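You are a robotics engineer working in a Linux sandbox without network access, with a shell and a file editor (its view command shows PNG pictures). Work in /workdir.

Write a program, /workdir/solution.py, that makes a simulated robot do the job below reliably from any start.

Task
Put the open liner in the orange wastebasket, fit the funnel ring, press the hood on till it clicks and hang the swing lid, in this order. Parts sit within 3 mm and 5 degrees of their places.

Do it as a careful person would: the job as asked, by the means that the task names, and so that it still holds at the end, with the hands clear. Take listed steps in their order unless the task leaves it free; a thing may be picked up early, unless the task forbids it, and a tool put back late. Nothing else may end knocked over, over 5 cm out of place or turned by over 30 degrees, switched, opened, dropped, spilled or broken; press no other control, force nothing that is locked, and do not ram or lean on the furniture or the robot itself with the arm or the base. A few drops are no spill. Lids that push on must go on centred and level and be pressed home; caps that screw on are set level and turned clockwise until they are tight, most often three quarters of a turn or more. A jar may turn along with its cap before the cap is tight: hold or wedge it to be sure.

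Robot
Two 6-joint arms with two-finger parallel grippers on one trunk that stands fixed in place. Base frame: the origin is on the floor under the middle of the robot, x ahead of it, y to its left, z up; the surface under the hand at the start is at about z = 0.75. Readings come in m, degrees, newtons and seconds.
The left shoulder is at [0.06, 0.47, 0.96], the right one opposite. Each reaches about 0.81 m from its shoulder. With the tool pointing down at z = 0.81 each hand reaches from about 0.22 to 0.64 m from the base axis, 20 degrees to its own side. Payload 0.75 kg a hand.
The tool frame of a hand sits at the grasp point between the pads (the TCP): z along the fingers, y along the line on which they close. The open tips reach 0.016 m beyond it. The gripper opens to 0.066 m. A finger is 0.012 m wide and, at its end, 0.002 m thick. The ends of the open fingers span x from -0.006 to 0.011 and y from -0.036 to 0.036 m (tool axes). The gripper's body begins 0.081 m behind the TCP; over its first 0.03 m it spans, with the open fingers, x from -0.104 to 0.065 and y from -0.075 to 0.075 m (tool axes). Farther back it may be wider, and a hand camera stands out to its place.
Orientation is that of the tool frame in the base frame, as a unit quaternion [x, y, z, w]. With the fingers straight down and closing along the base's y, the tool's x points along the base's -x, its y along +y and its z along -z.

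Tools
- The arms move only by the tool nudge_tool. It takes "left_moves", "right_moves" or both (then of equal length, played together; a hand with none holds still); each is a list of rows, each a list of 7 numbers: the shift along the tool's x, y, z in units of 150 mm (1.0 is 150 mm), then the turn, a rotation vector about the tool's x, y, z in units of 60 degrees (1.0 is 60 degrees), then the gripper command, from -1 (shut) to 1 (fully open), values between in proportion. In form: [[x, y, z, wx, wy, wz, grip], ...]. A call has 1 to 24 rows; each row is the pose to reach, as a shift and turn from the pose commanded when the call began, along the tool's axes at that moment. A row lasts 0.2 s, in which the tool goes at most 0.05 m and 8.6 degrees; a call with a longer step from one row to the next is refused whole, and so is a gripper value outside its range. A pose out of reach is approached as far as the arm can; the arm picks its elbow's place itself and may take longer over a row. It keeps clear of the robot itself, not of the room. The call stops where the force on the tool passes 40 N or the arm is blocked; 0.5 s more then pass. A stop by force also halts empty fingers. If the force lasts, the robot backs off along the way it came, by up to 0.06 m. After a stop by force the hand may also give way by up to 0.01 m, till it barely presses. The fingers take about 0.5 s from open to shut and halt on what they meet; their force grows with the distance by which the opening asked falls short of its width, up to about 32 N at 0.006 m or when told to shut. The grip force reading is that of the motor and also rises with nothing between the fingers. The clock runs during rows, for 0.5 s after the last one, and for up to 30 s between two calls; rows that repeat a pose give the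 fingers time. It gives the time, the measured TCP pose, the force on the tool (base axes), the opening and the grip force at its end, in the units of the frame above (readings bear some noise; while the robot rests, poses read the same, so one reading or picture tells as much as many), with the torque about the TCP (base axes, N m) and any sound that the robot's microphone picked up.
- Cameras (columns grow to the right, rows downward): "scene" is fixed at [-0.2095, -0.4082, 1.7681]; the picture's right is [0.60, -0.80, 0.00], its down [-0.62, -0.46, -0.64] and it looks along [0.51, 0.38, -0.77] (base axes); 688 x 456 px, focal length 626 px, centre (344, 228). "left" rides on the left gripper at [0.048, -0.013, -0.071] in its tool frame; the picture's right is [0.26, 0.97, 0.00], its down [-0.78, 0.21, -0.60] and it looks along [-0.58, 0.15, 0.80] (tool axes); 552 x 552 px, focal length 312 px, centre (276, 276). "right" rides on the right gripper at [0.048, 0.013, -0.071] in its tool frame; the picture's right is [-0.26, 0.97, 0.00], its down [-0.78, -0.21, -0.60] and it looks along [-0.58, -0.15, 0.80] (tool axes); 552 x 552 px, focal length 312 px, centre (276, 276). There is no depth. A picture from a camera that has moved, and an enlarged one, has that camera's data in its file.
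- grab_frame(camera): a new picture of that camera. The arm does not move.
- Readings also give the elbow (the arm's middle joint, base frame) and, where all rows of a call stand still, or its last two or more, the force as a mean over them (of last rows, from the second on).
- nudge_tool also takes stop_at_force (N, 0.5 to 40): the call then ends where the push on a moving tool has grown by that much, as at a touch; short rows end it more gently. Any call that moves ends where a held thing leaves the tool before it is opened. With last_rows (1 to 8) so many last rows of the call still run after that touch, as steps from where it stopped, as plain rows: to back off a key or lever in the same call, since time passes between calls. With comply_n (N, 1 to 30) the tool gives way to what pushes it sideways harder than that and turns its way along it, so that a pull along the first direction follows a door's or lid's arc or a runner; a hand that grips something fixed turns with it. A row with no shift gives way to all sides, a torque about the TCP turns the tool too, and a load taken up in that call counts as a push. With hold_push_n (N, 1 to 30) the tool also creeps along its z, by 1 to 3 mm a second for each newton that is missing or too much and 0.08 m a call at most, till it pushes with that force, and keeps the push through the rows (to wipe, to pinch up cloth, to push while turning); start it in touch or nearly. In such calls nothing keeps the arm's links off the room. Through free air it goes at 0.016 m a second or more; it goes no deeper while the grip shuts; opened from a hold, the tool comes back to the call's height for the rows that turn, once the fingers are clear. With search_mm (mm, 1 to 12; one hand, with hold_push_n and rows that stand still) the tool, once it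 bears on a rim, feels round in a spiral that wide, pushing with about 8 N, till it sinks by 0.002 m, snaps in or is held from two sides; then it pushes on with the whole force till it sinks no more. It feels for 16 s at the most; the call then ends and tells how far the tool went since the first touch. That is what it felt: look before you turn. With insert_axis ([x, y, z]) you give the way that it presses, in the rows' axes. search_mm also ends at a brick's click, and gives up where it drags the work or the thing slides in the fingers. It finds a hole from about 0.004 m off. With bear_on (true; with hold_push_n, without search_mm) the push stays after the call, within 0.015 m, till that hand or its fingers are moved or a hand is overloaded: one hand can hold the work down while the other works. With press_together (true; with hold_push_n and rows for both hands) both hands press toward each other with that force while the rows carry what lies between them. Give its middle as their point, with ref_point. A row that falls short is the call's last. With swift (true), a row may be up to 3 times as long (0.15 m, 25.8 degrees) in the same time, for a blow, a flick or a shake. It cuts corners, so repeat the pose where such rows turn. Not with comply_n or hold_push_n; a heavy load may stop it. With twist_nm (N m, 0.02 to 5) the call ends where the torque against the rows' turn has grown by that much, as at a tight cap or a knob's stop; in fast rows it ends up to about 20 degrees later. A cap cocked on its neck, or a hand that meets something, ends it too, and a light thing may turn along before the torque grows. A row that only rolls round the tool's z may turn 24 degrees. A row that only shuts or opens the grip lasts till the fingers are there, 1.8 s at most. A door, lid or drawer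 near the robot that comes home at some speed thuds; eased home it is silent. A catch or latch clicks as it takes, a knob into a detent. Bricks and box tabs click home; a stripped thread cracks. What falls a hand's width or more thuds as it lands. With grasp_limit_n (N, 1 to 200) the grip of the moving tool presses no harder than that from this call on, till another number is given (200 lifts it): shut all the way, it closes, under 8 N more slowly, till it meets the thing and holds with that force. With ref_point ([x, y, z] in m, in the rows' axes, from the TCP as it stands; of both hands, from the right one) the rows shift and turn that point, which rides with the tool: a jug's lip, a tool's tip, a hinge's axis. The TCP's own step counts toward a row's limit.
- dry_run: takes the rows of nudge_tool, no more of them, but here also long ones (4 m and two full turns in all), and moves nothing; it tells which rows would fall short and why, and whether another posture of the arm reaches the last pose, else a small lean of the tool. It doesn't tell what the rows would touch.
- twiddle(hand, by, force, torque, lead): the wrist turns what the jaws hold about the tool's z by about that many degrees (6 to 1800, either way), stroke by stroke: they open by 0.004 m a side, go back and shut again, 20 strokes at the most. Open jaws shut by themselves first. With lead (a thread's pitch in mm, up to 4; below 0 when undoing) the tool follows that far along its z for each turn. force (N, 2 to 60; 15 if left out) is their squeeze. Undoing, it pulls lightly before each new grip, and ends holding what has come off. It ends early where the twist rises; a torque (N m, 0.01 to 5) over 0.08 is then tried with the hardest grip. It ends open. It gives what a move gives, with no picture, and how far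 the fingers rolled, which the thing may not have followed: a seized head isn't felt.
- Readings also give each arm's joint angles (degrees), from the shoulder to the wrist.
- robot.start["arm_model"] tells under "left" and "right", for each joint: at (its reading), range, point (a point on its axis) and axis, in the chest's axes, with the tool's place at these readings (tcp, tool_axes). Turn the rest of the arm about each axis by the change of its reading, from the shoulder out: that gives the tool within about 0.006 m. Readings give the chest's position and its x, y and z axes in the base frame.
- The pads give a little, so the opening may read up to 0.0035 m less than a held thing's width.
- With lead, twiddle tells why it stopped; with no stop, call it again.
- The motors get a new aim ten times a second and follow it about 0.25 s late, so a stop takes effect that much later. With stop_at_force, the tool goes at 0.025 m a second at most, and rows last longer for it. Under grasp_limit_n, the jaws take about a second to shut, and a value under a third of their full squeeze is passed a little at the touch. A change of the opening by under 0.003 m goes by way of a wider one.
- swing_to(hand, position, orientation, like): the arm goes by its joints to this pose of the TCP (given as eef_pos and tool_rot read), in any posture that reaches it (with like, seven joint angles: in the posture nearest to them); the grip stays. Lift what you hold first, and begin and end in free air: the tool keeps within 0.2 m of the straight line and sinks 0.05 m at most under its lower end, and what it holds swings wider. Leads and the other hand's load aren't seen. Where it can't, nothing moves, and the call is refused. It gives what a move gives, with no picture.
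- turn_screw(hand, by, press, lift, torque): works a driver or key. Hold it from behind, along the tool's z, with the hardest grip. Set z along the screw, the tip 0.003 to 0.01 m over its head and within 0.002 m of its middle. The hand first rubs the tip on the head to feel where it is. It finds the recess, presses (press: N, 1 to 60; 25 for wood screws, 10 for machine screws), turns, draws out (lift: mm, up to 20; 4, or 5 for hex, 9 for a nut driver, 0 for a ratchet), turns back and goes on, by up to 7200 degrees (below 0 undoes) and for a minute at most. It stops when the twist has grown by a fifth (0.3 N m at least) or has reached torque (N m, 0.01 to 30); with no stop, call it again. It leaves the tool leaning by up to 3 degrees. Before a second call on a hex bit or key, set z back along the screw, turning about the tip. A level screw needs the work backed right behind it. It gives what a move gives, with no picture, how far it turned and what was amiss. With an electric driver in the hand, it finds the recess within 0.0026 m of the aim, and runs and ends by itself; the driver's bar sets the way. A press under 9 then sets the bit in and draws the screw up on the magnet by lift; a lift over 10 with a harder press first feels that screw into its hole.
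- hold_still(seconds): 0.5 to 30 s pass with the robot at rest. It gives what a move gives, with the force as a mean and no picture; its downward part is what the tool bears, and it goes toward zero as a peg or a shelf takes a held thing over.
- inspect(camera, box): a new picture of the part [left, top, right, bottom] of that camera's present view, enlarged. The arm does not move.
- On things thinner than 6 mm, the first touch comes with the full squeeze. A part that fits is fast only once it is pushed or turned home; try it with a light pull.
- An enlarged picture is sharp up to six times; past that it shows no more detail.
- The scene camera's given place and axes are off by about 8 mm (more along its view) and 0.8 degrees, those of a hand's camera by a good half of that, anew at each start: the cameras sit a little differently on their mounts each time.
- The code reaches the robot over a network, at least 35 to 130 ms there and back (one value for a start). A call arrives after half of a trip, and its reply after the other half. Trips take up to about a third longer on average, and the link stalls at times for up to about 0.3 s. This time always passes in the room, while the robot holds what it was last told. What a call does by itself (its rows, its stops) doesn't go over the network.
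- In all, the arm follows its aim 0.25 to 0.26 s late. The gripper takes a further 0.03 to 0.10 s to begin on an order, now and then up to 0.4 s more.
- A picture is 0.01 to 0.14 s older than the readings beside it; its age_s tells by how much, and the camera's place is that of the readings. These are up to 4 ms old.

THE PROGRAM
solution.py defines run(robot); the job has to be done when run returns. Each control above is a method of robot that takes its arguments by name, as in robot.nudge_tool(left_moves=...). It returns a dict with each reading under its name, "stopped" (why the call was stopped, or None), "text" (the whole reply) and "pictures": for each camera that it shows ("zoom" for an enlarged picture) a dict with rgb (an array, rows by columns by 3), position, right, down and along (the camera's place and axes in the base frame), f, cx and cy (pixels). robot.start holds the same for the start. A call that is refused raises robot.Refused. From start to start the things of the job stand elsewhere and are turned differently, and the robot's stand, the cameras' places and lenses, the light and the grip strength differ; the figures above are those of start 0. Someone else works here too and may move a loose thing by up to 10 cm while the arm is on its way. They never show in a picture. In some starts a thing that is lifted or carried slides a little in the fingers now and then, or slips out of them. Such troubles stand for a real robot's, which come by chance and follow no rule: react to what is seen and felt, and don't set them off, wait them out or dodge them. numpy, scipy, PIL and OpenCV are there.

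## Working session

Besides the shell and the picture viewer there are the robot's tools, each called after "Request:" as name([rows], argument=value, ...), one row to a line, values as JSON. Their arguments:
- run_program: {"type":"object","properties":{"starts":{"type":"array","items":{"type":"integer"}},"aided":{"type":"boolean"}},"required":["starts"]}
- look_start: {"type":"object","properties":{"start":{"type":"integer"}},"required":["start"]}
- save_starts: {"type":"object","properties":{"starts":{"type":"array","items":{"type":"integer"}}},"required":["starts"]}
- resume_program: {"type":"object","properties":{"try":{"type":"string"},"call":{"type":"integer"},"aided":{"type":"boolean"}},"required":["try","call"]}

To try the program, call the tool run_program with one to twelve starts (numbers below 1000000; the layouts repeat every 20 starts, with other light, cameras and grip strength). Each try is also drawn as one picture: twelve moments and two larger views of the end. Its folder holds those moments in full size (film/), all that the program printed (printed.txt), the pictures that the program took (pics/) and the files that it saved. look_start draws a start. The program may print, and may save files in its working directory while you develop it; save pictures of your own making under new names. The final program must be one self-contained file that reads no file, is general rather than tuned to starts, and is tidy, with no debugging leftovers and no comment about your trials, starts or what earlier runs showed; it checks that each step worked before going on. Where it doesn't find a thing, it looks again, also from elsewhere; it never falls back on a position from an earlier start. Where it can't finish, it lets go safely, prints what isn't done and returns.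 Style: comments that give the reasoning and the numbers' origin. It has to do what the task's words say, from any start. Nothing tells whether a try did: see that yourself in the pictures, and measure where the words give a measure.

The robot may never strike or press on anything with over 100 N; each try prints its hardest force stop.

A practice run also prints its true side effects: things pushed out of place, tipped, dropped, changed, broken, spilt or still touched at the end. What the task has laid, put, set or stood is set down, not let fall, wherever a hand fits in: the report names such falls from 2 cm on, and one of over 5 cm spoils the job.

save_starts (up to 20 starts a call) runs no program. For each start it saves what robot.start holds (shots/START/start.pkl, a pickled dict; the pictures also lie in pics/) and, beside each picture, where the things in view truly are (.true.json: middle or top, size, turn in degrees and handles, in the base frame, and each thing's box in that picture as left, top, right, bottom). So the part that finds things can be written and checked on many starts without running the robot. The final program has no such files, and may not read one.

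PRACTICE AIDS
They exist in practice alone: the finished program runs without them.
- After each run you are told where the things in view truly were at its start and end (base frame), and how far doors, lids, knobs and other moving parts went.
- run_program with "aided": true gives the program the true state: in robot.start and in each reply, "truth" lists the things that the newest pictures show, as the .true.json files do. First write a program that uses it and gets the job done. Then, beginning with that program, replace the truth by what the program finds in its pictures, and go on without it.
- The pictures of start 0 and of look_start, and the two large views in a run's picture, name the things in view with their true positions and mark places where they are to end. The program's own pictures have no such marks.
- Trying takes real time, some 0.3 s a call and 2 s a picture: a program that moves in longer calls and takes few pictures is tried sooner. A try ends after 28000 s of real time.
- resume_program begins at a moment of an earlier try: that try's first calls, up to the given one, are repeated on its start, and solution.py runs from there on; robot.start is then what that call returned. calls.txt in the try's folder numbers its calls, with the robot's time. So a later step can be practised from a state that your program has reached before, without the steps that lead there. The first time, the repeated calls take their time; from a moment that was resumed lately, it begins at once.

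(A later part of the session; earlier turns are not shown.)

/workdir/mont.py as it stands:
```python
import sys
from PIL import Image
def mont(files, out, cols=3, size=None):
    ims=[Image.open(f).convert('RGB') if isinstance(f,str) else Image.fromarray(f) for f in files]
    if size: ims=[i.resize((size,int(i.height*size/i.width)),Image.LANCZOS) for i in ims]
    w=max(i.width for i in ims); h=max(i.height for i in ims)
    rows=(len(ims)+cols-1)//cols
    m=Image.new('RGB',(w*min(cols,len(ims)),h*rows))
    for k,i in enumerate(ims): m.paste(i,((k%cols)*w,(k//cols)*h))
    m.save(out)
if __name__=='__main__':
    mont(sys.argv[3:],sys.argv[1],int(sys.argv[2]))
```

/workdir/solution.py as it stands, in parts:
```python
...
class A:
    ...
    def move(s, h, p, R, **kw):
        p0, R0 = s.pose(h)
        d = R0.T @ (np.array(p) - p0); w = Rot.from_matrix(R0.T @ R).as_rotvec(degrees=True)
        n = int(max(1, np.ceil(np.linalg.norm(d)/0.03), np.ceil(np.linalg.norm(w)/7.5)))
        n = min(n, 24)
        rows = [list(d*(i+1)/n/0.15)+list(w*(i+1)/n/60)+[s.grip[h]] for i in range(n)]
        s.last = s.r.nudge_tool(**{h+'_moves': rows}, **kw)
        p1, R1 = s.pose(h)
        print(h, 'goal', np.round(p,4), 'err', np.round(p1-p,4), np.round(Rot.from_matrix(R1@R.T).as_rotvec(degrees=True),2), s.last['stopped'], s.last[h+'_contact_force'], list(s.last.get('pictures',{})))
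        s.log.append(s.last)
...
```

Request:
run_program(starts=[0,1,4,9], aided=true)

```text
start 0: the program ran to its end; ended at 18 s after 17 calls; force stops 0; side effects: none; picture: runs/004_start0/film.png
truly, at the start (base frame, m): open liner middle [0.32, 0.205, 0.808]; desk bin top [0.395, 0.02, 0.754], turned -90.0 degrees; funnel ring middle [0.328, -0.165, 0.762], turned 64.0 degrees; swing lid middle [0.278, 0.473, 0.772], turned -10.0 degrees; basket hood middle [0.351, -0.373, 0.778], turned -87.0 degrees; orange wastebasket middle [0.395, 0.02, 0.825], turned -90.0 degrees; paper cup middle [0.62, 0.12, 0.806], turned -90.0 degrees; spare bin bag middle [0.562, 0.276, 0.757]
truly, at the end (base frame, m): open liner middle [0.32, 0.205, 0.808]; desk bin top [0.395, 0.02, 0.754], turned -90.0 degrees; funnel ring middle [0.328, -0.165, 0.762], turned 64.0 degrees; swing lid middle [0.278, 0.473, 0.772], turned -10.0 degrees; basket hood middle [0.351, -0.373, 0.778], turned -87.0 degrees; basket leaflet middle [0.466, 0.596, 0.857], turned -87.0 degrees
right goal [ 0.3 -0.7  1.1] err [-0.0034  0.0027 -0.0084] [ 1.72  0.   -0.23] None [-4.0, 5.6, -5.2] []
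left goal [0.3  0.47 1.1 ] err [ 0.0013 -0.0001 -0.0014] [-0.46  0.    0.46] None [5.0, 0.2, 2.3] []
right goal [ 0.4  -0.75  1.  ] err [-0.0016 -0.0021 -0.0009] [ 0.92  0.11 -0.11] None [-6.6, 4.5, -2.2] []
right goal [ 0.45 -0.8   0.9 ] err [0.0013 0.0002 0.0005] [-0.23  0.34  0.11] None [-7.7, 7.4, -1.3] []

start 1: the program ran to its end; ended at 17 s after 17 calls; force stops 0; side effects: none; picture: runs/004_start1/film.png
truly, at the start (base frame, m): open liner middle [0.37, 0.205, 0.808]; desk bin top [0.398, 0.026, 0.754], turned 124.0 degrees; funnel ring middle [0.388, -0.171, 0.762], turned -1.0 degrees; swing lid middle [0.344, 0.348, 0.772], turned -95.0 degrees; basket hood middle [0.466, -0.352, 0.778], turned 171.0 degrees; orange wastebasket middle [0.398, 0.026, 0.825], turned 124.0 degrees
truly, at the end (base frame, m): open liner middle [0.37, 0.205, 0.808]; desk bin top [0.398, 0.026, 0.754], turned 124.0 degrees; funnel ring middle [0.388, -0.171, 0.762], turned -1.0 degrees; swing lid middle [0.344, 0.348, 0.772], turned -95.0 degrees; basket hood middle [0.466, -0.352, 0.778], turned 171.0 degrees; basket leaflet middle [0.519, 0.595, 0.857], turned -82.0 degrees
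right goal [ 0.3 -0.7  1.1] err [-0.0028  0.002  -0.0089] [ 1.6   0.34 -0.11] None [-4.0, 5.8, -5.1] []
left goal [0.3  0.47 1.1 ] err [ 0.0015 -0.0007 -0.0009] [-0.69  0.11  0.11] None [4.8, 0.2, 3.4] []
right goal [ 0.4  -0.75  1.  ] err [-0.0016 -0.0001  0.0001] [ 0.34  0.   -0.11] None [-7.5, 6.0, -1.4] []
right goal [ 0.45 -0.8   0.9 ] err [0.0031 0.0029 0.0021] [0.34 0.23 0.  ] None [-7.6, 7.8, -0.2] []

start 4: the program ran to its end; ended at 17 s after 17 calls; force stops 0; side effects: none; picture: runs/004_start4/film.png
truly, at the start (base frame, m): open liner middle [0.37, 0.105, 0.808]; desk bin top [0.433, -0.065, 0.754], turned 178.0 degrees; funnel ring middle [0.366, -0.226, 0.762], turned 178.0 degrees; swing lid middle [0.341, 0.304, 0.772], turned 94.0 degrees; basket hood middle [0.383, -0.398, 0.778], turned -19.0 degrees; orange wastebasket middle [0.433, -0.065, 0.825], turned 178.0 degrees; spare bin bag middle [0.612, 0.176, 0.757]; paper cup middle [0.67, 0.02, 0.806], turned -90.0 degrees; sponge middle [0.65, -0.44, 0.766]
truly, at the end (base frame, m): open liner middle [0.37, 0.105, 0.808]; desk bin top [0.433, -0.065, 0.754], turned 178.0 degrees; funnel ring middle [0.366, -0.226, 0.762], turned 178.0 degrees; swing lid middle [0.341, 0.304, 0.772], turned 94.0 degrees; basket hood middle [0.383, -0.398, 0.778], turned -19.0 degrees; basket leaflet middle [0.517, 0.477, 0.857], turned -80.0 degrees; sponge middle [0.65, -0.44, 0.766]
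right goal [ 0.3 -0.7  1.1] err [-0.0025  0.0039 -0.0062] [ 1.15 -0.23 -0.23] None [-3.5, 4.6, -3.6] []
left goal [0.3  0.47 1.1 ] err [ 0.0005  0.0021 -0.0014] [-0.8   0.46  0.11] None [3.3, -0.7, 0.0] []
right goal [ 0.4  -0.75  1.  ] err [-0.0025 -0.0034  0.0017] [ 0.34  0.34 -0.34] None [-4.4, 2.5, -0.3] []
right goal [ 0.45 -0.8   0.9 ] err [0.0029 0.0007 0.0032] [ 0.    0.23 -0.11] None [-7.7, 6.8, -1.0] []

start 9: the program ran to its end; ended at 18 s after 17 calls; force stops 0; side effects: none; picture: runs/004_start9/film.png
truly, at the start (base frame, m): open liner middle [0.37, 0.205, 0.808]; desk bin top [0.419, 0.024, 0.754], turned -14.0 degrees; funnel ring middle [0.42, -0.158, 0.762], turned 89.0 degrees; swing lid middle [0.352, 0.397, 0.772], turned 107.0 degrees; basket hood middle [0.442, -0.411, 0.778], turned 9.0 degrees; orange wastebasket middle [0.419, 0.024, 0.825], turned -14.0 degrees; paper cup middle [0.67, 0.12, 0.806], turned -90.0 degrees; spare bin bag middle [0.612, 0.276, 0.757]
truly, at the end (base frame, m): open liner middle [0.37, 0.205, 0.808]; desk bin top [0.419, 0.024, 0.754], turned -14.0 degrees; funnel ring middle [0.42, -0.158, 0.762], turned 89.0 degrees; swing lid middle [0.352, 0.397, 0.772], turned 107.0 degrees; basket hood middle [0.442, -0.411, 0.778], turned 9.0 degrees; basket leaflet middle [0.518, 0.571, 0.857], turned -89.0 degrees
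right goal [ 0.3 -0.7  1.1] err [-0.0019  0.0021 -0.0099] [ 1.95  0.34 -0.23] None [-4.3, 4.9, -3.5] []
left goal [0.3  0.47 1.1 ] err [-0.0002  0.0016 -0.0026] [-0.69  0.46  0.11] None [2.9, -0.7, -0.1] []
right goal [ 0.4  -0.75  1.  ] err [-0.0021 -0.0027  0.0011] [0.46 0.23 0.11] None [-6.3, 4.3, -2.3] []
right goal [ 0.45 -0.8   0.9 ] err [0.0013 0.0025 0.0001] [-0.23  0.    0.23] None [-7.7, 6.5, -0.3] []
```

```bash
cd /workdir; mkdir -p dev; cat > dev/geo0.py <<'EOF'
"""Parametric meshes and a first edge fitter, for measuring the parts."""
import numpy as np, cv2
from scipy.spatial.transform import Rotation as Rot
from scipy import ndimage as ndi

def pose(p=(0,0,0), rv=(0,0,0)):
    T=np.eye(4); T[:3,:3]=Rot.from_rotvec(rv).as_matrix(); T[:3,3]=p; return T
def ap(T,P): return P@T[:3,:3].T+T[:3,3]
def outline(hx,hy,z,r,n):
    pts=[]
    for k,(sx,sy) in enumerate(((1,1),(-1,1),(-1,-1),(1,-1))):
        for a in np.linspace(k*np.pi/2,(k+1)*np.pi/2,n):
            pts.append((sx*(hx-r)+r*np.cos(a),sy*(hy-r)+r*np.sin(a),z))
    return np.array(pts)
def skin(loops, closed=True):
    tris=[]
    for A,B in zip(loops,loops[1:]+(loops[:1] if closed else [])):
        for i in range(len(A)):
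            j=(i+1)%len(A)
            tris+=[(A[i],A[j],B[j]),(A[i],B[j],B[i])]
    return tris
def fan(A): return [(A[0],A[i],A[i+1]) for i in range(1,len(A)-1)]
def slab(x0,x1,top,bottom):
    n=len(top); loop=list(top)+list(bottom)[::-1]
    A=np.array([(x0,y,z) for y,z in loop]);B=np.array([(x1,y,z) for y,z in loop])
    tris=skin([A,B],False)
    for L in (A,B):
        for i in range(n-1):
            tris+=[(L[i],L[i+1],L[-2-i]),(L[i],L[-2-i],L[-1-i])]
    return tris
def mirror(half): return [(-y,z) for y,z in half[::-1] if y>0]+list(half)

PAR={
'ring':dict(hx=.075,hy=.0625,top=.025,t=.002,ix=.065,iy=.0525,wx=.066,wy=.0535,bx=.045,by=.0325,bz=.002,ox=.047,oy=.0345),
'hood':dict(hx=.079,hy=.0665,top=.018,t=.003,ix=.058,iy=.049,g0=.058,g1=.064,gw=.054,ga=.009,gt=.057,gb=.006,gc=.0035,gz=.053,gn=.048),
'lid':dict(L=.055,w=.046,ez=.002,w2=.044,rz=.031,t=.0035,tx=.02,ty=.003,tz=.044,px=.068,pr=.0025,pz=.029),
'basket':dict(hx=.075,hy=.0625,top=.15,r=.008,t=.0025,bx=.066,by=.054,br=.008,fz=.004),
'liner':dict(hx=.062,hy=.049,top=.132,r=.006,bx=.056,by=.044,br=.008),
}
def mesh(name,p):
    class P: pass
    P.__getattr__=lambda s,k:p[k]; q=P()
    if name=='ring':
        return skin([outline(*a,0,1) for a in [(q.hx,q.hy,q.top-q.t),(q.hx,q.hy,q.top),(q.ix,q.iy,q.top),(q.ix,q.iy,q.top-q.t),(q.wx,q.wy,q.top-q.t+1e-5),(q.bx,q.by,q.bz),(q.ox,q.oy,0),(q.wx+.002,q.wy+.002,q.top-q.t)]])
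    if name=='hood':
        t=skin([outline(*a,0,1) for a in [(q.hx,q.hy,0),(q.hx,q.hy,q.top),(q.ix,q.iy,q.top),(q.ix,q.iy,q.top-q.t),(q.hx-.003,q.hy-.003,q.top-q.t),(q.hx-.003,q.hy-.003,0)]])
        top=mirror([(q.gc,q.gn),(q.gc+1e-5,q.gz),(q.gb,q.gt),(q.ga,q.gt),(q.gw,q.top+1e-5)])
        bot=[(y,q.top) for y,z in top]
        return t+slab(q.g0,q.g1,top,bot)+slab(-q.g1,-q.g0,top,bot)
    if name=='lid':
        t=slab(-q.L,q.L,mirror([(0,q.rz),(q.w,q.ez)]),mirror([(0,q.rz-q.t),(q.w2,0)]))
        t+=slab(-q.tx,q.tx,mirror([(q.ty,q.tz)]),mirror([(q.ty,q.rz-.002)]))
        a=np.arange(14)*2*np.pi/14
        for s in (1,-1):
            L=[np.c_[np.full(14,s*x),q.pr*np.cos(a),q.pz+q.pr*np.sin(a)] for x in (q.L,q.px)]
            t+=skin(L,False)+fan(L[1])
        return t
    if name=='basket':
        L=[outline(*a,5) for a in [(q.bx,q.by,0,q.br),(q.hx,q.hy,q.top,q.r),(q.hx-q.t,q.hy-q.t,q.top,q.r-q.t),(q.bx-q.t,q.by-q.t,q.fz,q.br-q.t)]]
        return skin(L,False)+fan(L[0])+fan(L[-1])
    if name=='liner':
        L=[outline(*a,5) for a in [(q.bx,q.by,0,q.br),(q.hx,q.hy,q.top,q.r)]]
        return skin(L,False)+fan(L[0])

class Shape:
    def __init__(s,tris,step=.003):
        s.tris=T=np.array(tris,float)
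        n=np.cross(T[:,1]-T[:,0],T[:,2]-T[:,0]); ln=np.linalg.norm(n,axis=1)
        E={}
        for i,t in enumerate(T):
            if ln[i]<1e-12: continue
            for k in range(3):
                key=tuple(sorted((tuple(t[k].round(7)),tuple(t[(k+1)%3].round(7)))))
                E.setdefault(key,[]).append((i,k))
        idx=[];W=[];soft=[]
        for key,fs in E.items():
            i,k=fs[0]; a,b=T[i,k],T[i,(k+1)%3]; L=np.linalg.norm(b-a); d=(b-a)/L
            ws=[]
            for f,kk in fs[:2]:
                w=T[f,(kk+2)%3]-a; w=w-d*(w@d); ws.append(w/np.linalg.norm(w))
            if len(ws)==1: ws*=2
            c=ws[0]@ws[1]
            if c<-.995 or L<.0015: continue
            m=max(1,int(round(L/step)))
            for u in (np.arange(m)+.5)/m: idx.append((i,k,u)); W.append(ws); soft.append(c<-.88)
        s.idx=np.array(idx); s.W=np.array(W); s.soft=np.array(soft)
        s.P,s.D=s.points(T)
    def points(s,T):
        T=np.asarray(T); i=s.idx[:,0].astype(int);k=s.idx[:,1].astype(int);u=s.idx[:,2:]
        a,b=T[i,k],T[i,(k+1)%3]
        return a+(b-a)*u,(b-a)/np.linalg.norm(b-a,axis=1)[:,None]
    def visible(s,eye):
        d=s.P-eye; n=np.cross(s.D,d)
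        sil=np.einsum('ij,ij->i',n,s.W[:,0])*np.einsum('ij,ij->i',n,s.W[:,1])>0
        return (sil|~s.soft)&~hidden(s.tris,eye,s.P),sil
def hidden(T,eye,P,margin=.0004):
    d=P-eye; A=T-eye
    n=np.cross(A,np.roll(A,-1,1)); vol=np.einsum('ij,ij->i',n[:,0],A[:,2])
    n=n*np.sign(vol)[:,None,None]
    a,b,c=(d@n[:,k].T for k in range(3))
    s=a+b+c
    lim=1-margin/np.linalg.norm(d,axis=1)[:,None]
    return ((a>0)&(b>0)&(c>0)&(np.abs(vol)<s*lim)).any(1)
def camT(pic):
    T=np.eye(4); R=np.c_[pic['right'],pic['down'],pic['along']]; u,_,v=np.linalg.svd(R); T[:3,:3]=u@v; T[:3,3]=pic['position']; return T
def pix(pic,Pc): return np.c_[pic['cx']-.5+pic['f']*Pc[:,0]/Pc[:,2],pic['cy']-.5+pic['f']*Pc[:,1]/Pc[:,2]]
def prep(pic,sig=1.0):
    im=np.sqrt(pic['rgb'].astype(np.float32)/255+.01)
    im=cv2.GaussianBlur(im,(0,0),sig)
    return np.dstack([cv2.Sobel(im,cv2.CV_32F,1,0)/8,cv2.Sobel(im,cv2.CV_32F,0,1)/8])
def lookup(G,uv):
    sh=uv.shape[:-1]; m=uv.reshape(sh[0],-1,2).astype(np.float32)
    return np.concatenate([cv2.remap(G[...,k:k+3],m,None,cv2.INTER_LINEAR) for k in (0,3)],-1).reshape(*sh,6)
def matches(pic,G,sh,M,rng):
    vis,sil=sh.visible(np.linalg.inv(M)[:3,3]); i=np.flatnonzero(vis)
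    Pc=ap(M,sh.P[i]); u=pix(pic,Pc); t=pix(pic,ap(M,sh.P[i]+1e-4*sh.D[i]))-u; t/=np.linalg.norm(t,axis=1)[:,None]; n=np.c_[-t[:,1],t[:,0]]
    s=np.arange(-rng,rng+.01,.5)
    g=lookup(G,u[:,None]+n[:,None]*s[None,:,None])
    gn=np.linalg.norm(g[...,:3]*n[:,None,:1]+g[...,3:]*n[:,None,1:],axis=-1); gt=np.linalg.norm(g[...,:3]*t[:,None,:1]+g[...,3:]*t[:,None,1:],axis=-1)
    pk=(gn[:,1:-1]>gn[:,:-2])&(gn[:,1:-1]>=gn[:,2:])&(gn[:,1:-1]>2.5*gt[:,1:-1])&(gn[:,1:-1]>.005)
    sc=pk*np.minimum(gn[:,1:-1],.03)*np.exp(-.5*(s[1:-1]/(rng*.5))**2)
    k=sc.argmax(1)+1; r=np.arange(len(k)); ok=sc.max(1)>0
    a,b,c=gn[r,k-1],gn[r,k],gn[r,k+1]
    off=s[k]+.25*(a-c)/np.minimum(a-2*b+c,-1e-9)
    return i[ok],(u+n*off[:,None])[ok],n[ok],np.minimum(b,.03)[ok]/.03,len(i)
def draw(pic,sh,M,im=None,col=(0,255,0),z=1):
    im=pic['rgb'].copy() if im is None else im
    vis,_=sh.visible(np.linalg.inv(M)[:3,3])
    for u in pix(pic,ap(M,sh.P[vis])):
        u=np.round((u+.5)*z-.5).astype(int)
        if 0<=u[0]<im.shape[1] and 0<=u[1]<im.shape[0]: im[u[1],u[0]]=col
    return im
EOF
cat > dev/fitshape.py <<'EOF'
import sys,pickle,json; sys.path.insert(0,'/workdir/dev'); sys.path.insert(0,'/workdir')
from geo0 import *
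from scipy.optimize import least_squares
from mont import mont
NAMES={'ring':'funnel ring','lid':'swing lid','hood':'basket hood','basket':'orange wastebasket','liner':'open liner'}
name=sys.argv[1]; zi=list(NAMES).index(name); fixed=sys.argv[2].split(','); skip=[int(a) for a in sys.argv[3:]]
par=dict(PAR[name]); views=[]
for run,st in (('003',14),('003',16),('004',0),('004',1),('004',4),('004',9)):
    if st in skip: continue
    log=pickle.load(open(f'/workdir/runs/{run}_start{st}/log.pkl','rb'))
    pic=[l['pictures']['zoom'] for l in log if 'zoom' in l.get('pictures',{})][zi]
    t=[t for t in json.load(open(f'/workdir/shots/{st}/pics/000_scene.true.json'))['things'] if t['name']==NAMES[name]][0]
    W=pose(t['centre'][:2]+[.75],(0,0,np.radians(t.get('yaw',93))))
    M=np.linalg.inv(camT(pic))@W
    sh=Shape(mesh(name,par),.002); G=prep(pic,2.5)
    vis,sil=sh.visible(np.linalg.inv(M)[:3,3]); i=np.flatnonzero(vis&sil)[::2]
    u=pix(pic,ap(M,sh.P[i])); tt=pix(pic,ap(M,sh.P[i]+1e-4*sh.D[i]))-u; tt/=np.linalg.norm(tt,axis=1)[:,None]; n=np.c_[-tt[:,1],tt[:,0]]
    offs=np.array([(a,b) for a in range(-120,121,3) for b in range(-120,121,3)])
    g=lookup(G,u[None]+offs[:,None]); gn=np.linalg.norm(g[...,:3]*n[:,:1]+g[...,3:]*n[:,1:],axis=-1); gt=np.linalg.norm(g[...,:3]*tt[:,:1]+g[...,3:]*tt[:,1:],axis=-1)
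    o=offs[np.clip(gn-gt,0,.015).mean(1).argmax()]
    M=pose(rv=(-o[1]/pic['f'],o[0]/pic['f'],0))@M
    views.append([pic,prep(pic,1.0),M,M.copy(),st])
free=[k for k in par if k not in fixed]; p0=dict(par)
for rng in (14,12,10,8,6,5,4,4,3,3,3):
    sh=Shape(mesh(name,par),.002)
    ms=[matches(v[0],v[1],sh,v[2],rng) for v in views]
    def unpack(x):
        p=dict(par); p.update({k:par[k]+x[j]*1e-3 for j,k in enumerate(free)})
        return p,[v[2]@pose(y[:3]*1e-3,y[3:]*1e-2) for v,y in zip(views,x[len(free):].reshape(-1,6))]
    def res(x):
        p,Ms=unpack(x); P,_=sh.points(mesh(name,p)); r=[np.array([(p[k]-p0[k])/.003 for k in free])]
        for v,M,(i,u,n,w,_) in zip(views,Ms,ms):
            r.append(((pix(v[0],ap(M,P[i]))-u)*n).sum(1)*np.sqrt(w)); r.append([(np.linalg.norm(M[:3,3])-np.linalg.norm(v[3][:3,3]))/.005]); r.append(Rot.from_matrix(M[:3,:3]@v[3][:3,:3].T).as_rotvec()/.01)
        return np.concatenate(r)
    o=least_squares(res,np.zeros(len(free)+6*len(views)),loss='cauchy',f_scale=rng/5,max_nfev=8)
    par,Ms=unpack(o.x)
    for v,M in zip(views,Ms): v[2]=M
print({k:round(float(v),4) for k,v in par.items()}, np.median(np.abs(o.fun)), [(v[4],len(m[0]),m[4]) for v,m in zip(views,ms)])
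sh=Shape(mesh(name,par),.001)
mont([draw(v[0],sh,v[2]) for v in views][:4],f'/workdir/v/fit_{name}.png',2)
EOF
time python3 dev/fitshape.py ring hx,hy,top; python3 dev/fitshape.py hood hx,hy; python3 dev/fitshape.py lid px 16;  python3 dev/fitshape.py basket hx,hy,top,fz 16; python3 dev/fitshape.py liner top 16
```

```text
{'hx': 0.075, 'hy': 0.0625, 'top': 0.025, 't': 0.0025, 'ix': 0.0662, 'iy': 0.0537, 'wx': 0.0676, 'wy': 0.0546, 'bx': 0.0445, 'by': 0.0325, 'bz': 0.0008, 'ox': 0.0464, 'oy': 0.0347} 0.1609697307936464 [(14, 906, 962), (16, 895, 956), (0, 870, 996), (1, 796, 908), (4, 748, 898), (9, 838, 970)]
{'hx': 0.079, 'hy': 0.0665, 'top': 0.0186, 't': -0.0, 'ix': 0.0594, 'iy': 0.0498, 'g0': 0.0595, 'g1': 0.0645, 'gw': 0.0557, 'ga': 0.0076, 'gt': 0.0577, 'gb': 0.0086, 'gc': 0.0033, 'gz': 0.0517, 'gn': 0.0472} 0.31191197210413135 [(14, 1057, 1559), (16, 1188, 1540), (0, 1102, 1743), (1, 1089, 1679), (4, 1294, 1634), (9, 741, 1589)]
{'L': 0.0586, 'w': 0.0453, 'ez': 0.0013, 'w2': 0.0474, 'rz': 0.029, 't': 0.0, 'tx': 0.0218, 'ty': 0.0026, 'tz': 0.0425, 'px': 0.068, 'pr': 0.0024, 'pz': 0.027} 0.1683026724375723 [(14, 399, 445), (0, 498, 526), (1, 354, 462), (4, 463, 525), (9, 421, 489)]
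{'hx': 0.075, 'hy': 0.0625, 'top': 0.15, 'r': 0.0089, 't': 0.0025, 'bx': 0.0671, 'by': 0.0537, 'br': 0.0047, 'fz': 0.004} 0.2888066817072508 [(14, 663, 797), (0, 763, 842), (1, 763, 796), (4, 326, 797), (9, 657, 796)]
{'hx': 0.0585, 'hy': 0.0461, 'top': 0.132, 'r': 0.0002, 'bx': 0.0586, 'by': 0.0457, 'br': -0.0} 0.2328796563856801 [(14, 1235, 2124), (0, 1974, 2504), (1, 1469, 2196), (4, 222, 2434), (9, 1650, 2340)]
real	0m15.481s
user	0m18.443s
sys	0m1.063s
```

View /workdir/v/fit_hood.png

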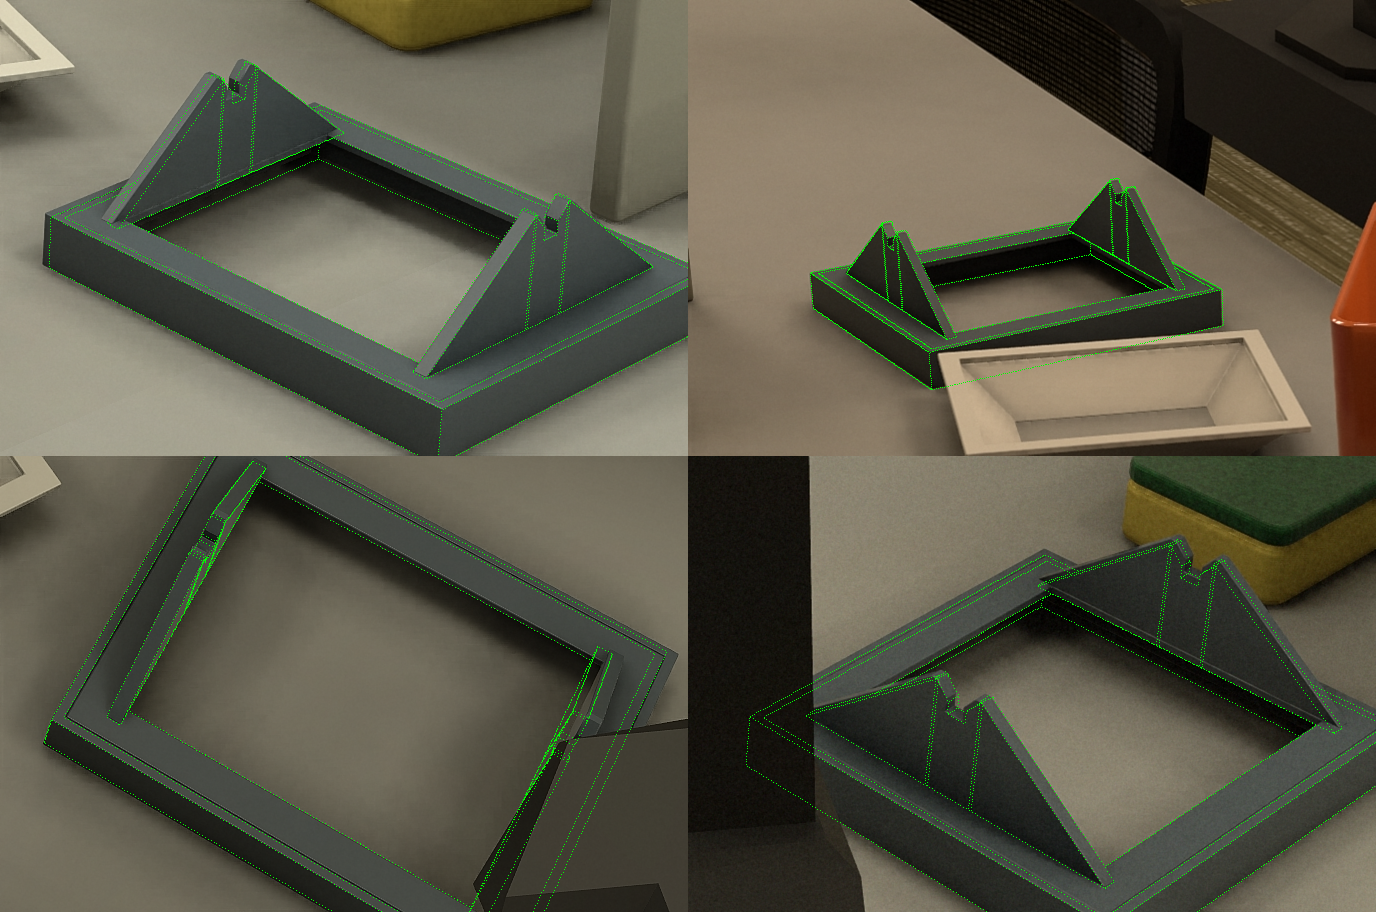

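View /workdir/v/fit_lid.png

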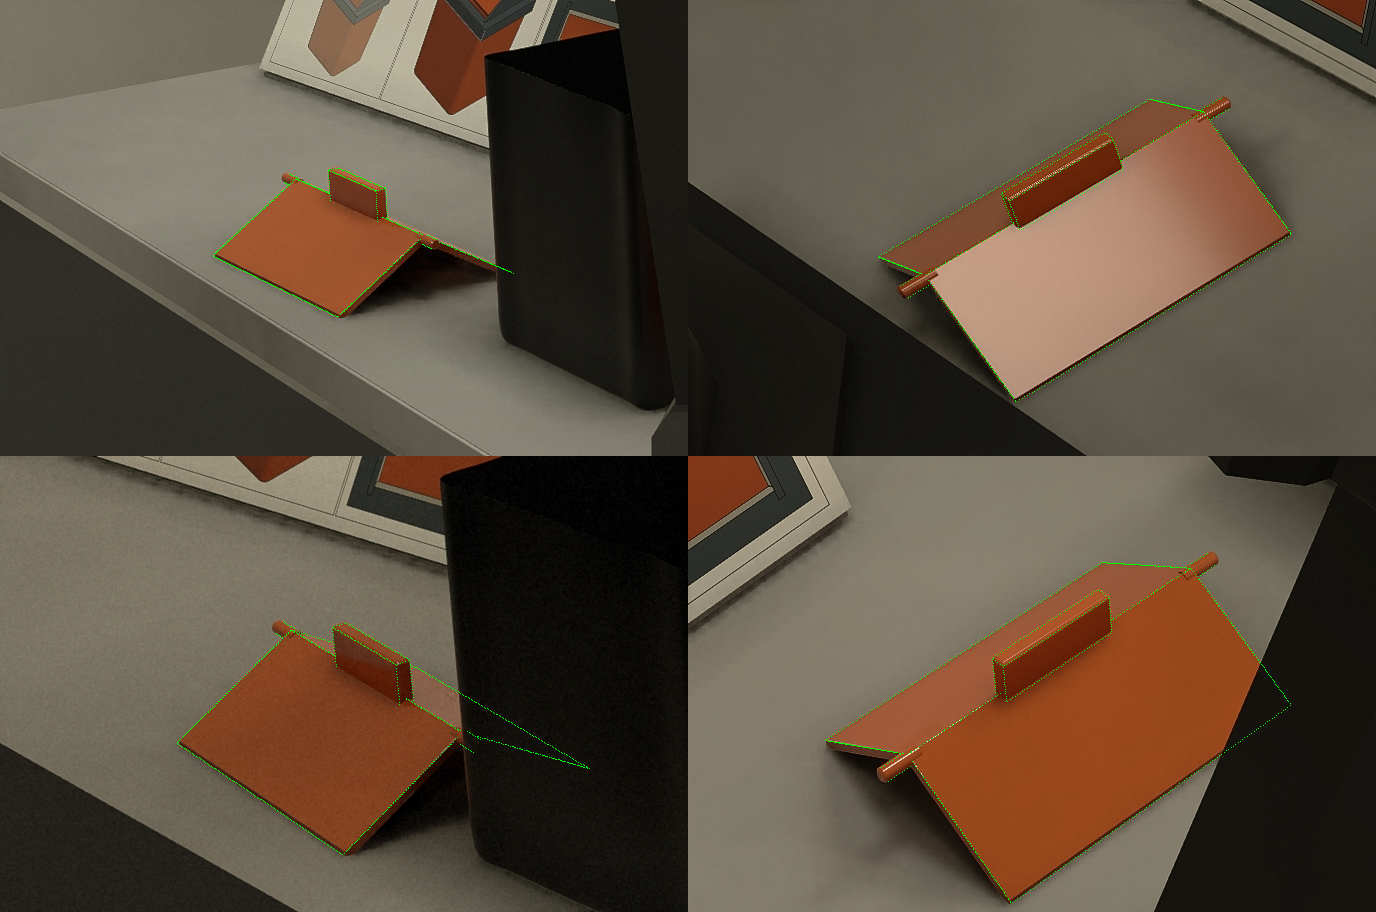

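```bash
cd /workdir; python3 - <<'EOF'
import re
s=open('dev/geo0.py').read()
s=s.replace("'hood':dict(hx=.079,hy=.0665,top=.018,t=.003,ix=.058,iy=.049,g0=.058,g1=.064,gw=.054,ga=.009,gt=.057,gb=.006,gc=.0035,gz=.053,gn=.048)","'hood':dict(hx=.079,hy=.0665,ux=.079,uy=.0665,top=.018,t=.003,ix=.059,iy=.049,g0=.059,g1=.064,gw=.055,gt=.057,gb=.008,gc=.0033,gz=.0517,gn=.047)")
s=s.replace("[(q.hx,q.hy,0),(q.hx,q.hy,q.top),(q.ix","[(q.hx,q.hy,0),(q.ux,q.uy,q.top),(q.ix").replace("(q.gb,q.gt),(q.ga,q.gt),","(q.gb,q.gt),")
s=s.replace("'lid':dict(L=.055,w=.046,ez=.002,w2=.044,rz=.031,t=.0035,tx=.02,ty=.003,tz=.044,px=.068,pr=.0025,pz=.029)","'lid':dict(L=.057,w=.046,ez=.0025,w2=.0445,rz=.030,t=.0035,tx=.021,ty=.003,tz=.044,px=.068,pr=.0025,pz=.028)")
s=s.replace("'ring':dict(hx=.075,hy=.0625,top=.025,t=.002,ix=.065,iy=.0525,wx=.066,wy=.0535,bx=.045,by=.0325,bz=.002,ox=.047,oy=.0345)","'ring':dict(hx=.075,hy=.0625,top=.025,t=.0025,ix=.0662,iy=.0537,wx=.067,wy=.0545,bx=.0445,by=.032,bz=.001,ox=.0464,oy=.0345)")
open('dev/geo0.py','w').write(s)
s=open('dev/fitshape.py').read()
s=s.replace("(p[k]-p0[k])/.003 for k","(p[k]-p0[k])/(.00001 if it<6 else .003) for k").replace("for rng in (14,12,10,8,6,5,4,4,3,3,3):","for it,rng in enumerate((30,24,20,14,10,8,6,5,4,4,3,3,3,3)):").replace("loss='cauchy',f_scale=rng/5","loss='cauchy' if it>=6 else 'soft_l1',f_scale=rng/5")
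s=s.replace("p=dict(par); p.update({k:par[k]+x[j]*1e-3 for","p=dict(par); p.update({k:par[k]+x[j]*1e-3*(it>=6) for")
open('dev/fitshape.py','w').write(s)
EOF
python3 dev/fitshape.py ring hx,hy,top; python3 dev/fitshape.py hood hx,hy; python3 dev/fitshape.py lid px 16
python3 - <<'EOF'
import sys; sys.path.insert(0,'/workdir')
from PIL import Image
from mont import mont
import numpy as np
def crop(f,b): 
    a=np.array(Image.open(f).convert('RGB').crop(b).resize((600,450),Image.BICUBIC)).astype(float)
    return np.clip(255*(a/255)**.6,0,255).astype(np.uint8)
mont([crop('runs/003_start14/pics/006_zoom.png',(160,40,320,160)),crop('runs/003_start14/pics/006_zoom.png',(20,170,180,290)),crop('runs/004_start9/pics/006_zoom.png',(100,50,500,350)),crop('runs/004_start0/pics/006_zoom.png',(30,30,350,270))],'/workdir/v/a.png',2)
EOF
```

```text
{'hx': 0.075, 'hy': 0.0625, 'top': 0.025, 't': 0.0025, 'ix': 0.0662, 'iy': 0.0537, 'wx': 0.0676, 'wy': 0.0546, 'bx': 0.0445, 'by': 0.0325, 'bz': 0.0008, 'ox': 0.0464, 'oy': 0.0347} 0.15903309249090042 [(14, 906, 962), (16, 895, 956), (0, 870, 996), (1, 796, 908), (4, 747, 897), (9, 836, 970)]
{'hx': 0.079, 'hy': 0.0665, 'ux': 0.0783, 'uy': 0.066, 'top': 0.0177, 't': 0.0023, 'ix': 0.059, 'iy': 0.0495, 'g0': 0.0592, 'g1': 0.0641, 'gw': 0.0555, 'gt': 0.0563, 'gb': 0.0078, 'gc': 0.0031, 'gz': 0.0506, 'gn': 0.0459} 0.26575974645187517 [(14, 973, 1085), (16, 932, 1072), (0, 793, 1210), (1, 943, 1150), (4, 1078, 1155), (9, 768, 1142)]
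{'L': 0.0582, 'w': 0.0461, 'ez': 0.0027, 'w2': 0.0452, 'rz': 0.0309, 't': 0.004, 'tx': 0.0216, 'ty': 0.0027, 'tz': 0.0443, 'px': 0.068, 'pr': 0.0024, 'pz': 0.0289} 0.19849024566209034 [(14, 390, 428), (0, 453, 478), (1, 338, 439), (4, 419, 478), (9, 383, 448)]
```

View /workdir/v/a.png

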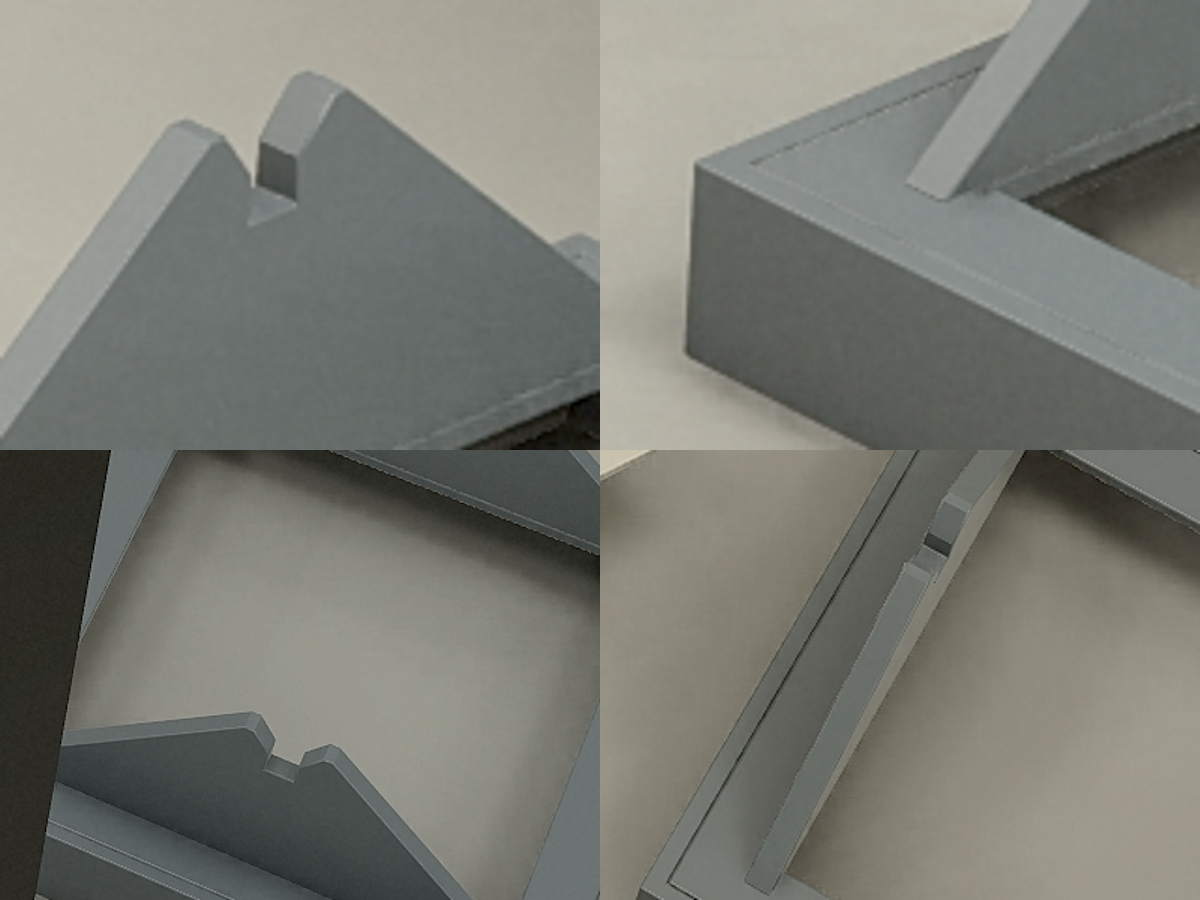

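```bash
cd /workdir; python3 - <<'EOF'
import sys,pickle; sys.path.insert(0,'/workdir')
from mont import mont
import numpy as np
log=pickle.load(open('runs/004_start4/log.pkl','rb'))
ims=[]
for l in log[-4:]:
    print(l['right_gripper_width'], l['right_eef_pos'], l['pictures']['right']['position'])
    a=l['pictures']['right']['rgb'].astype(float); ims.append(np.clip(255*(a/200)**.55,0,255).astype(np.uint8))
mont(ims,'v/a.png',2)
EOF
```

```text
Traceback (most recent call last):
  File "<stdin>", line 7, in <module>
KeyError: 'right_gripper_width'
```

View /workdir/v/a.png

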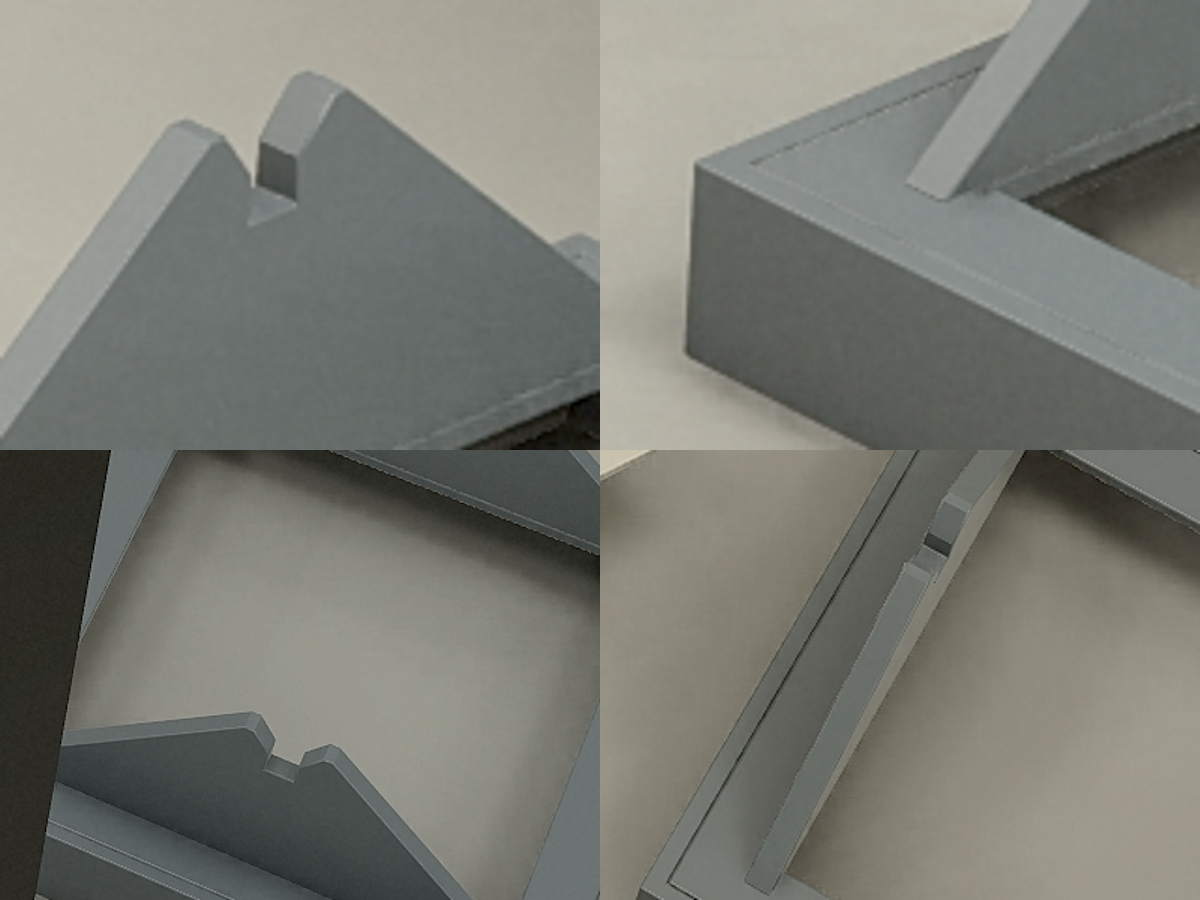

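```bash
cd /workdir; python3 - <<'EOF'
import sys,pickle; sys.path.insert(0,'/workdir')
from mont import mont
import numpy as np
log=pickle.load(open('runs/004_start4/log.pkl','rb'))
ims=[]
print({k:v for k,v in log[-1].items() if k not in('pictures','truth')})
for l in log[-4:]:
    print(l['pictures']['right']['position'])
    a=l['pictures']['right']['rgb'].astype(float); ims.append(np.clip(255*(a/200)**.55,0,255).astype(np.uint8))
mont(ims,'v/b.png',2)
EOF
```

```text
{'stopped': None, 'text': 'taken', 'taken': ''}
[ 0.4051 -0.786   0.9737]
[ 0.4054 -0.7864  0.9735]
[ 0.4057 -0.7867  0.9734]
[ 0.4061 -0.787   0.973 ]
```

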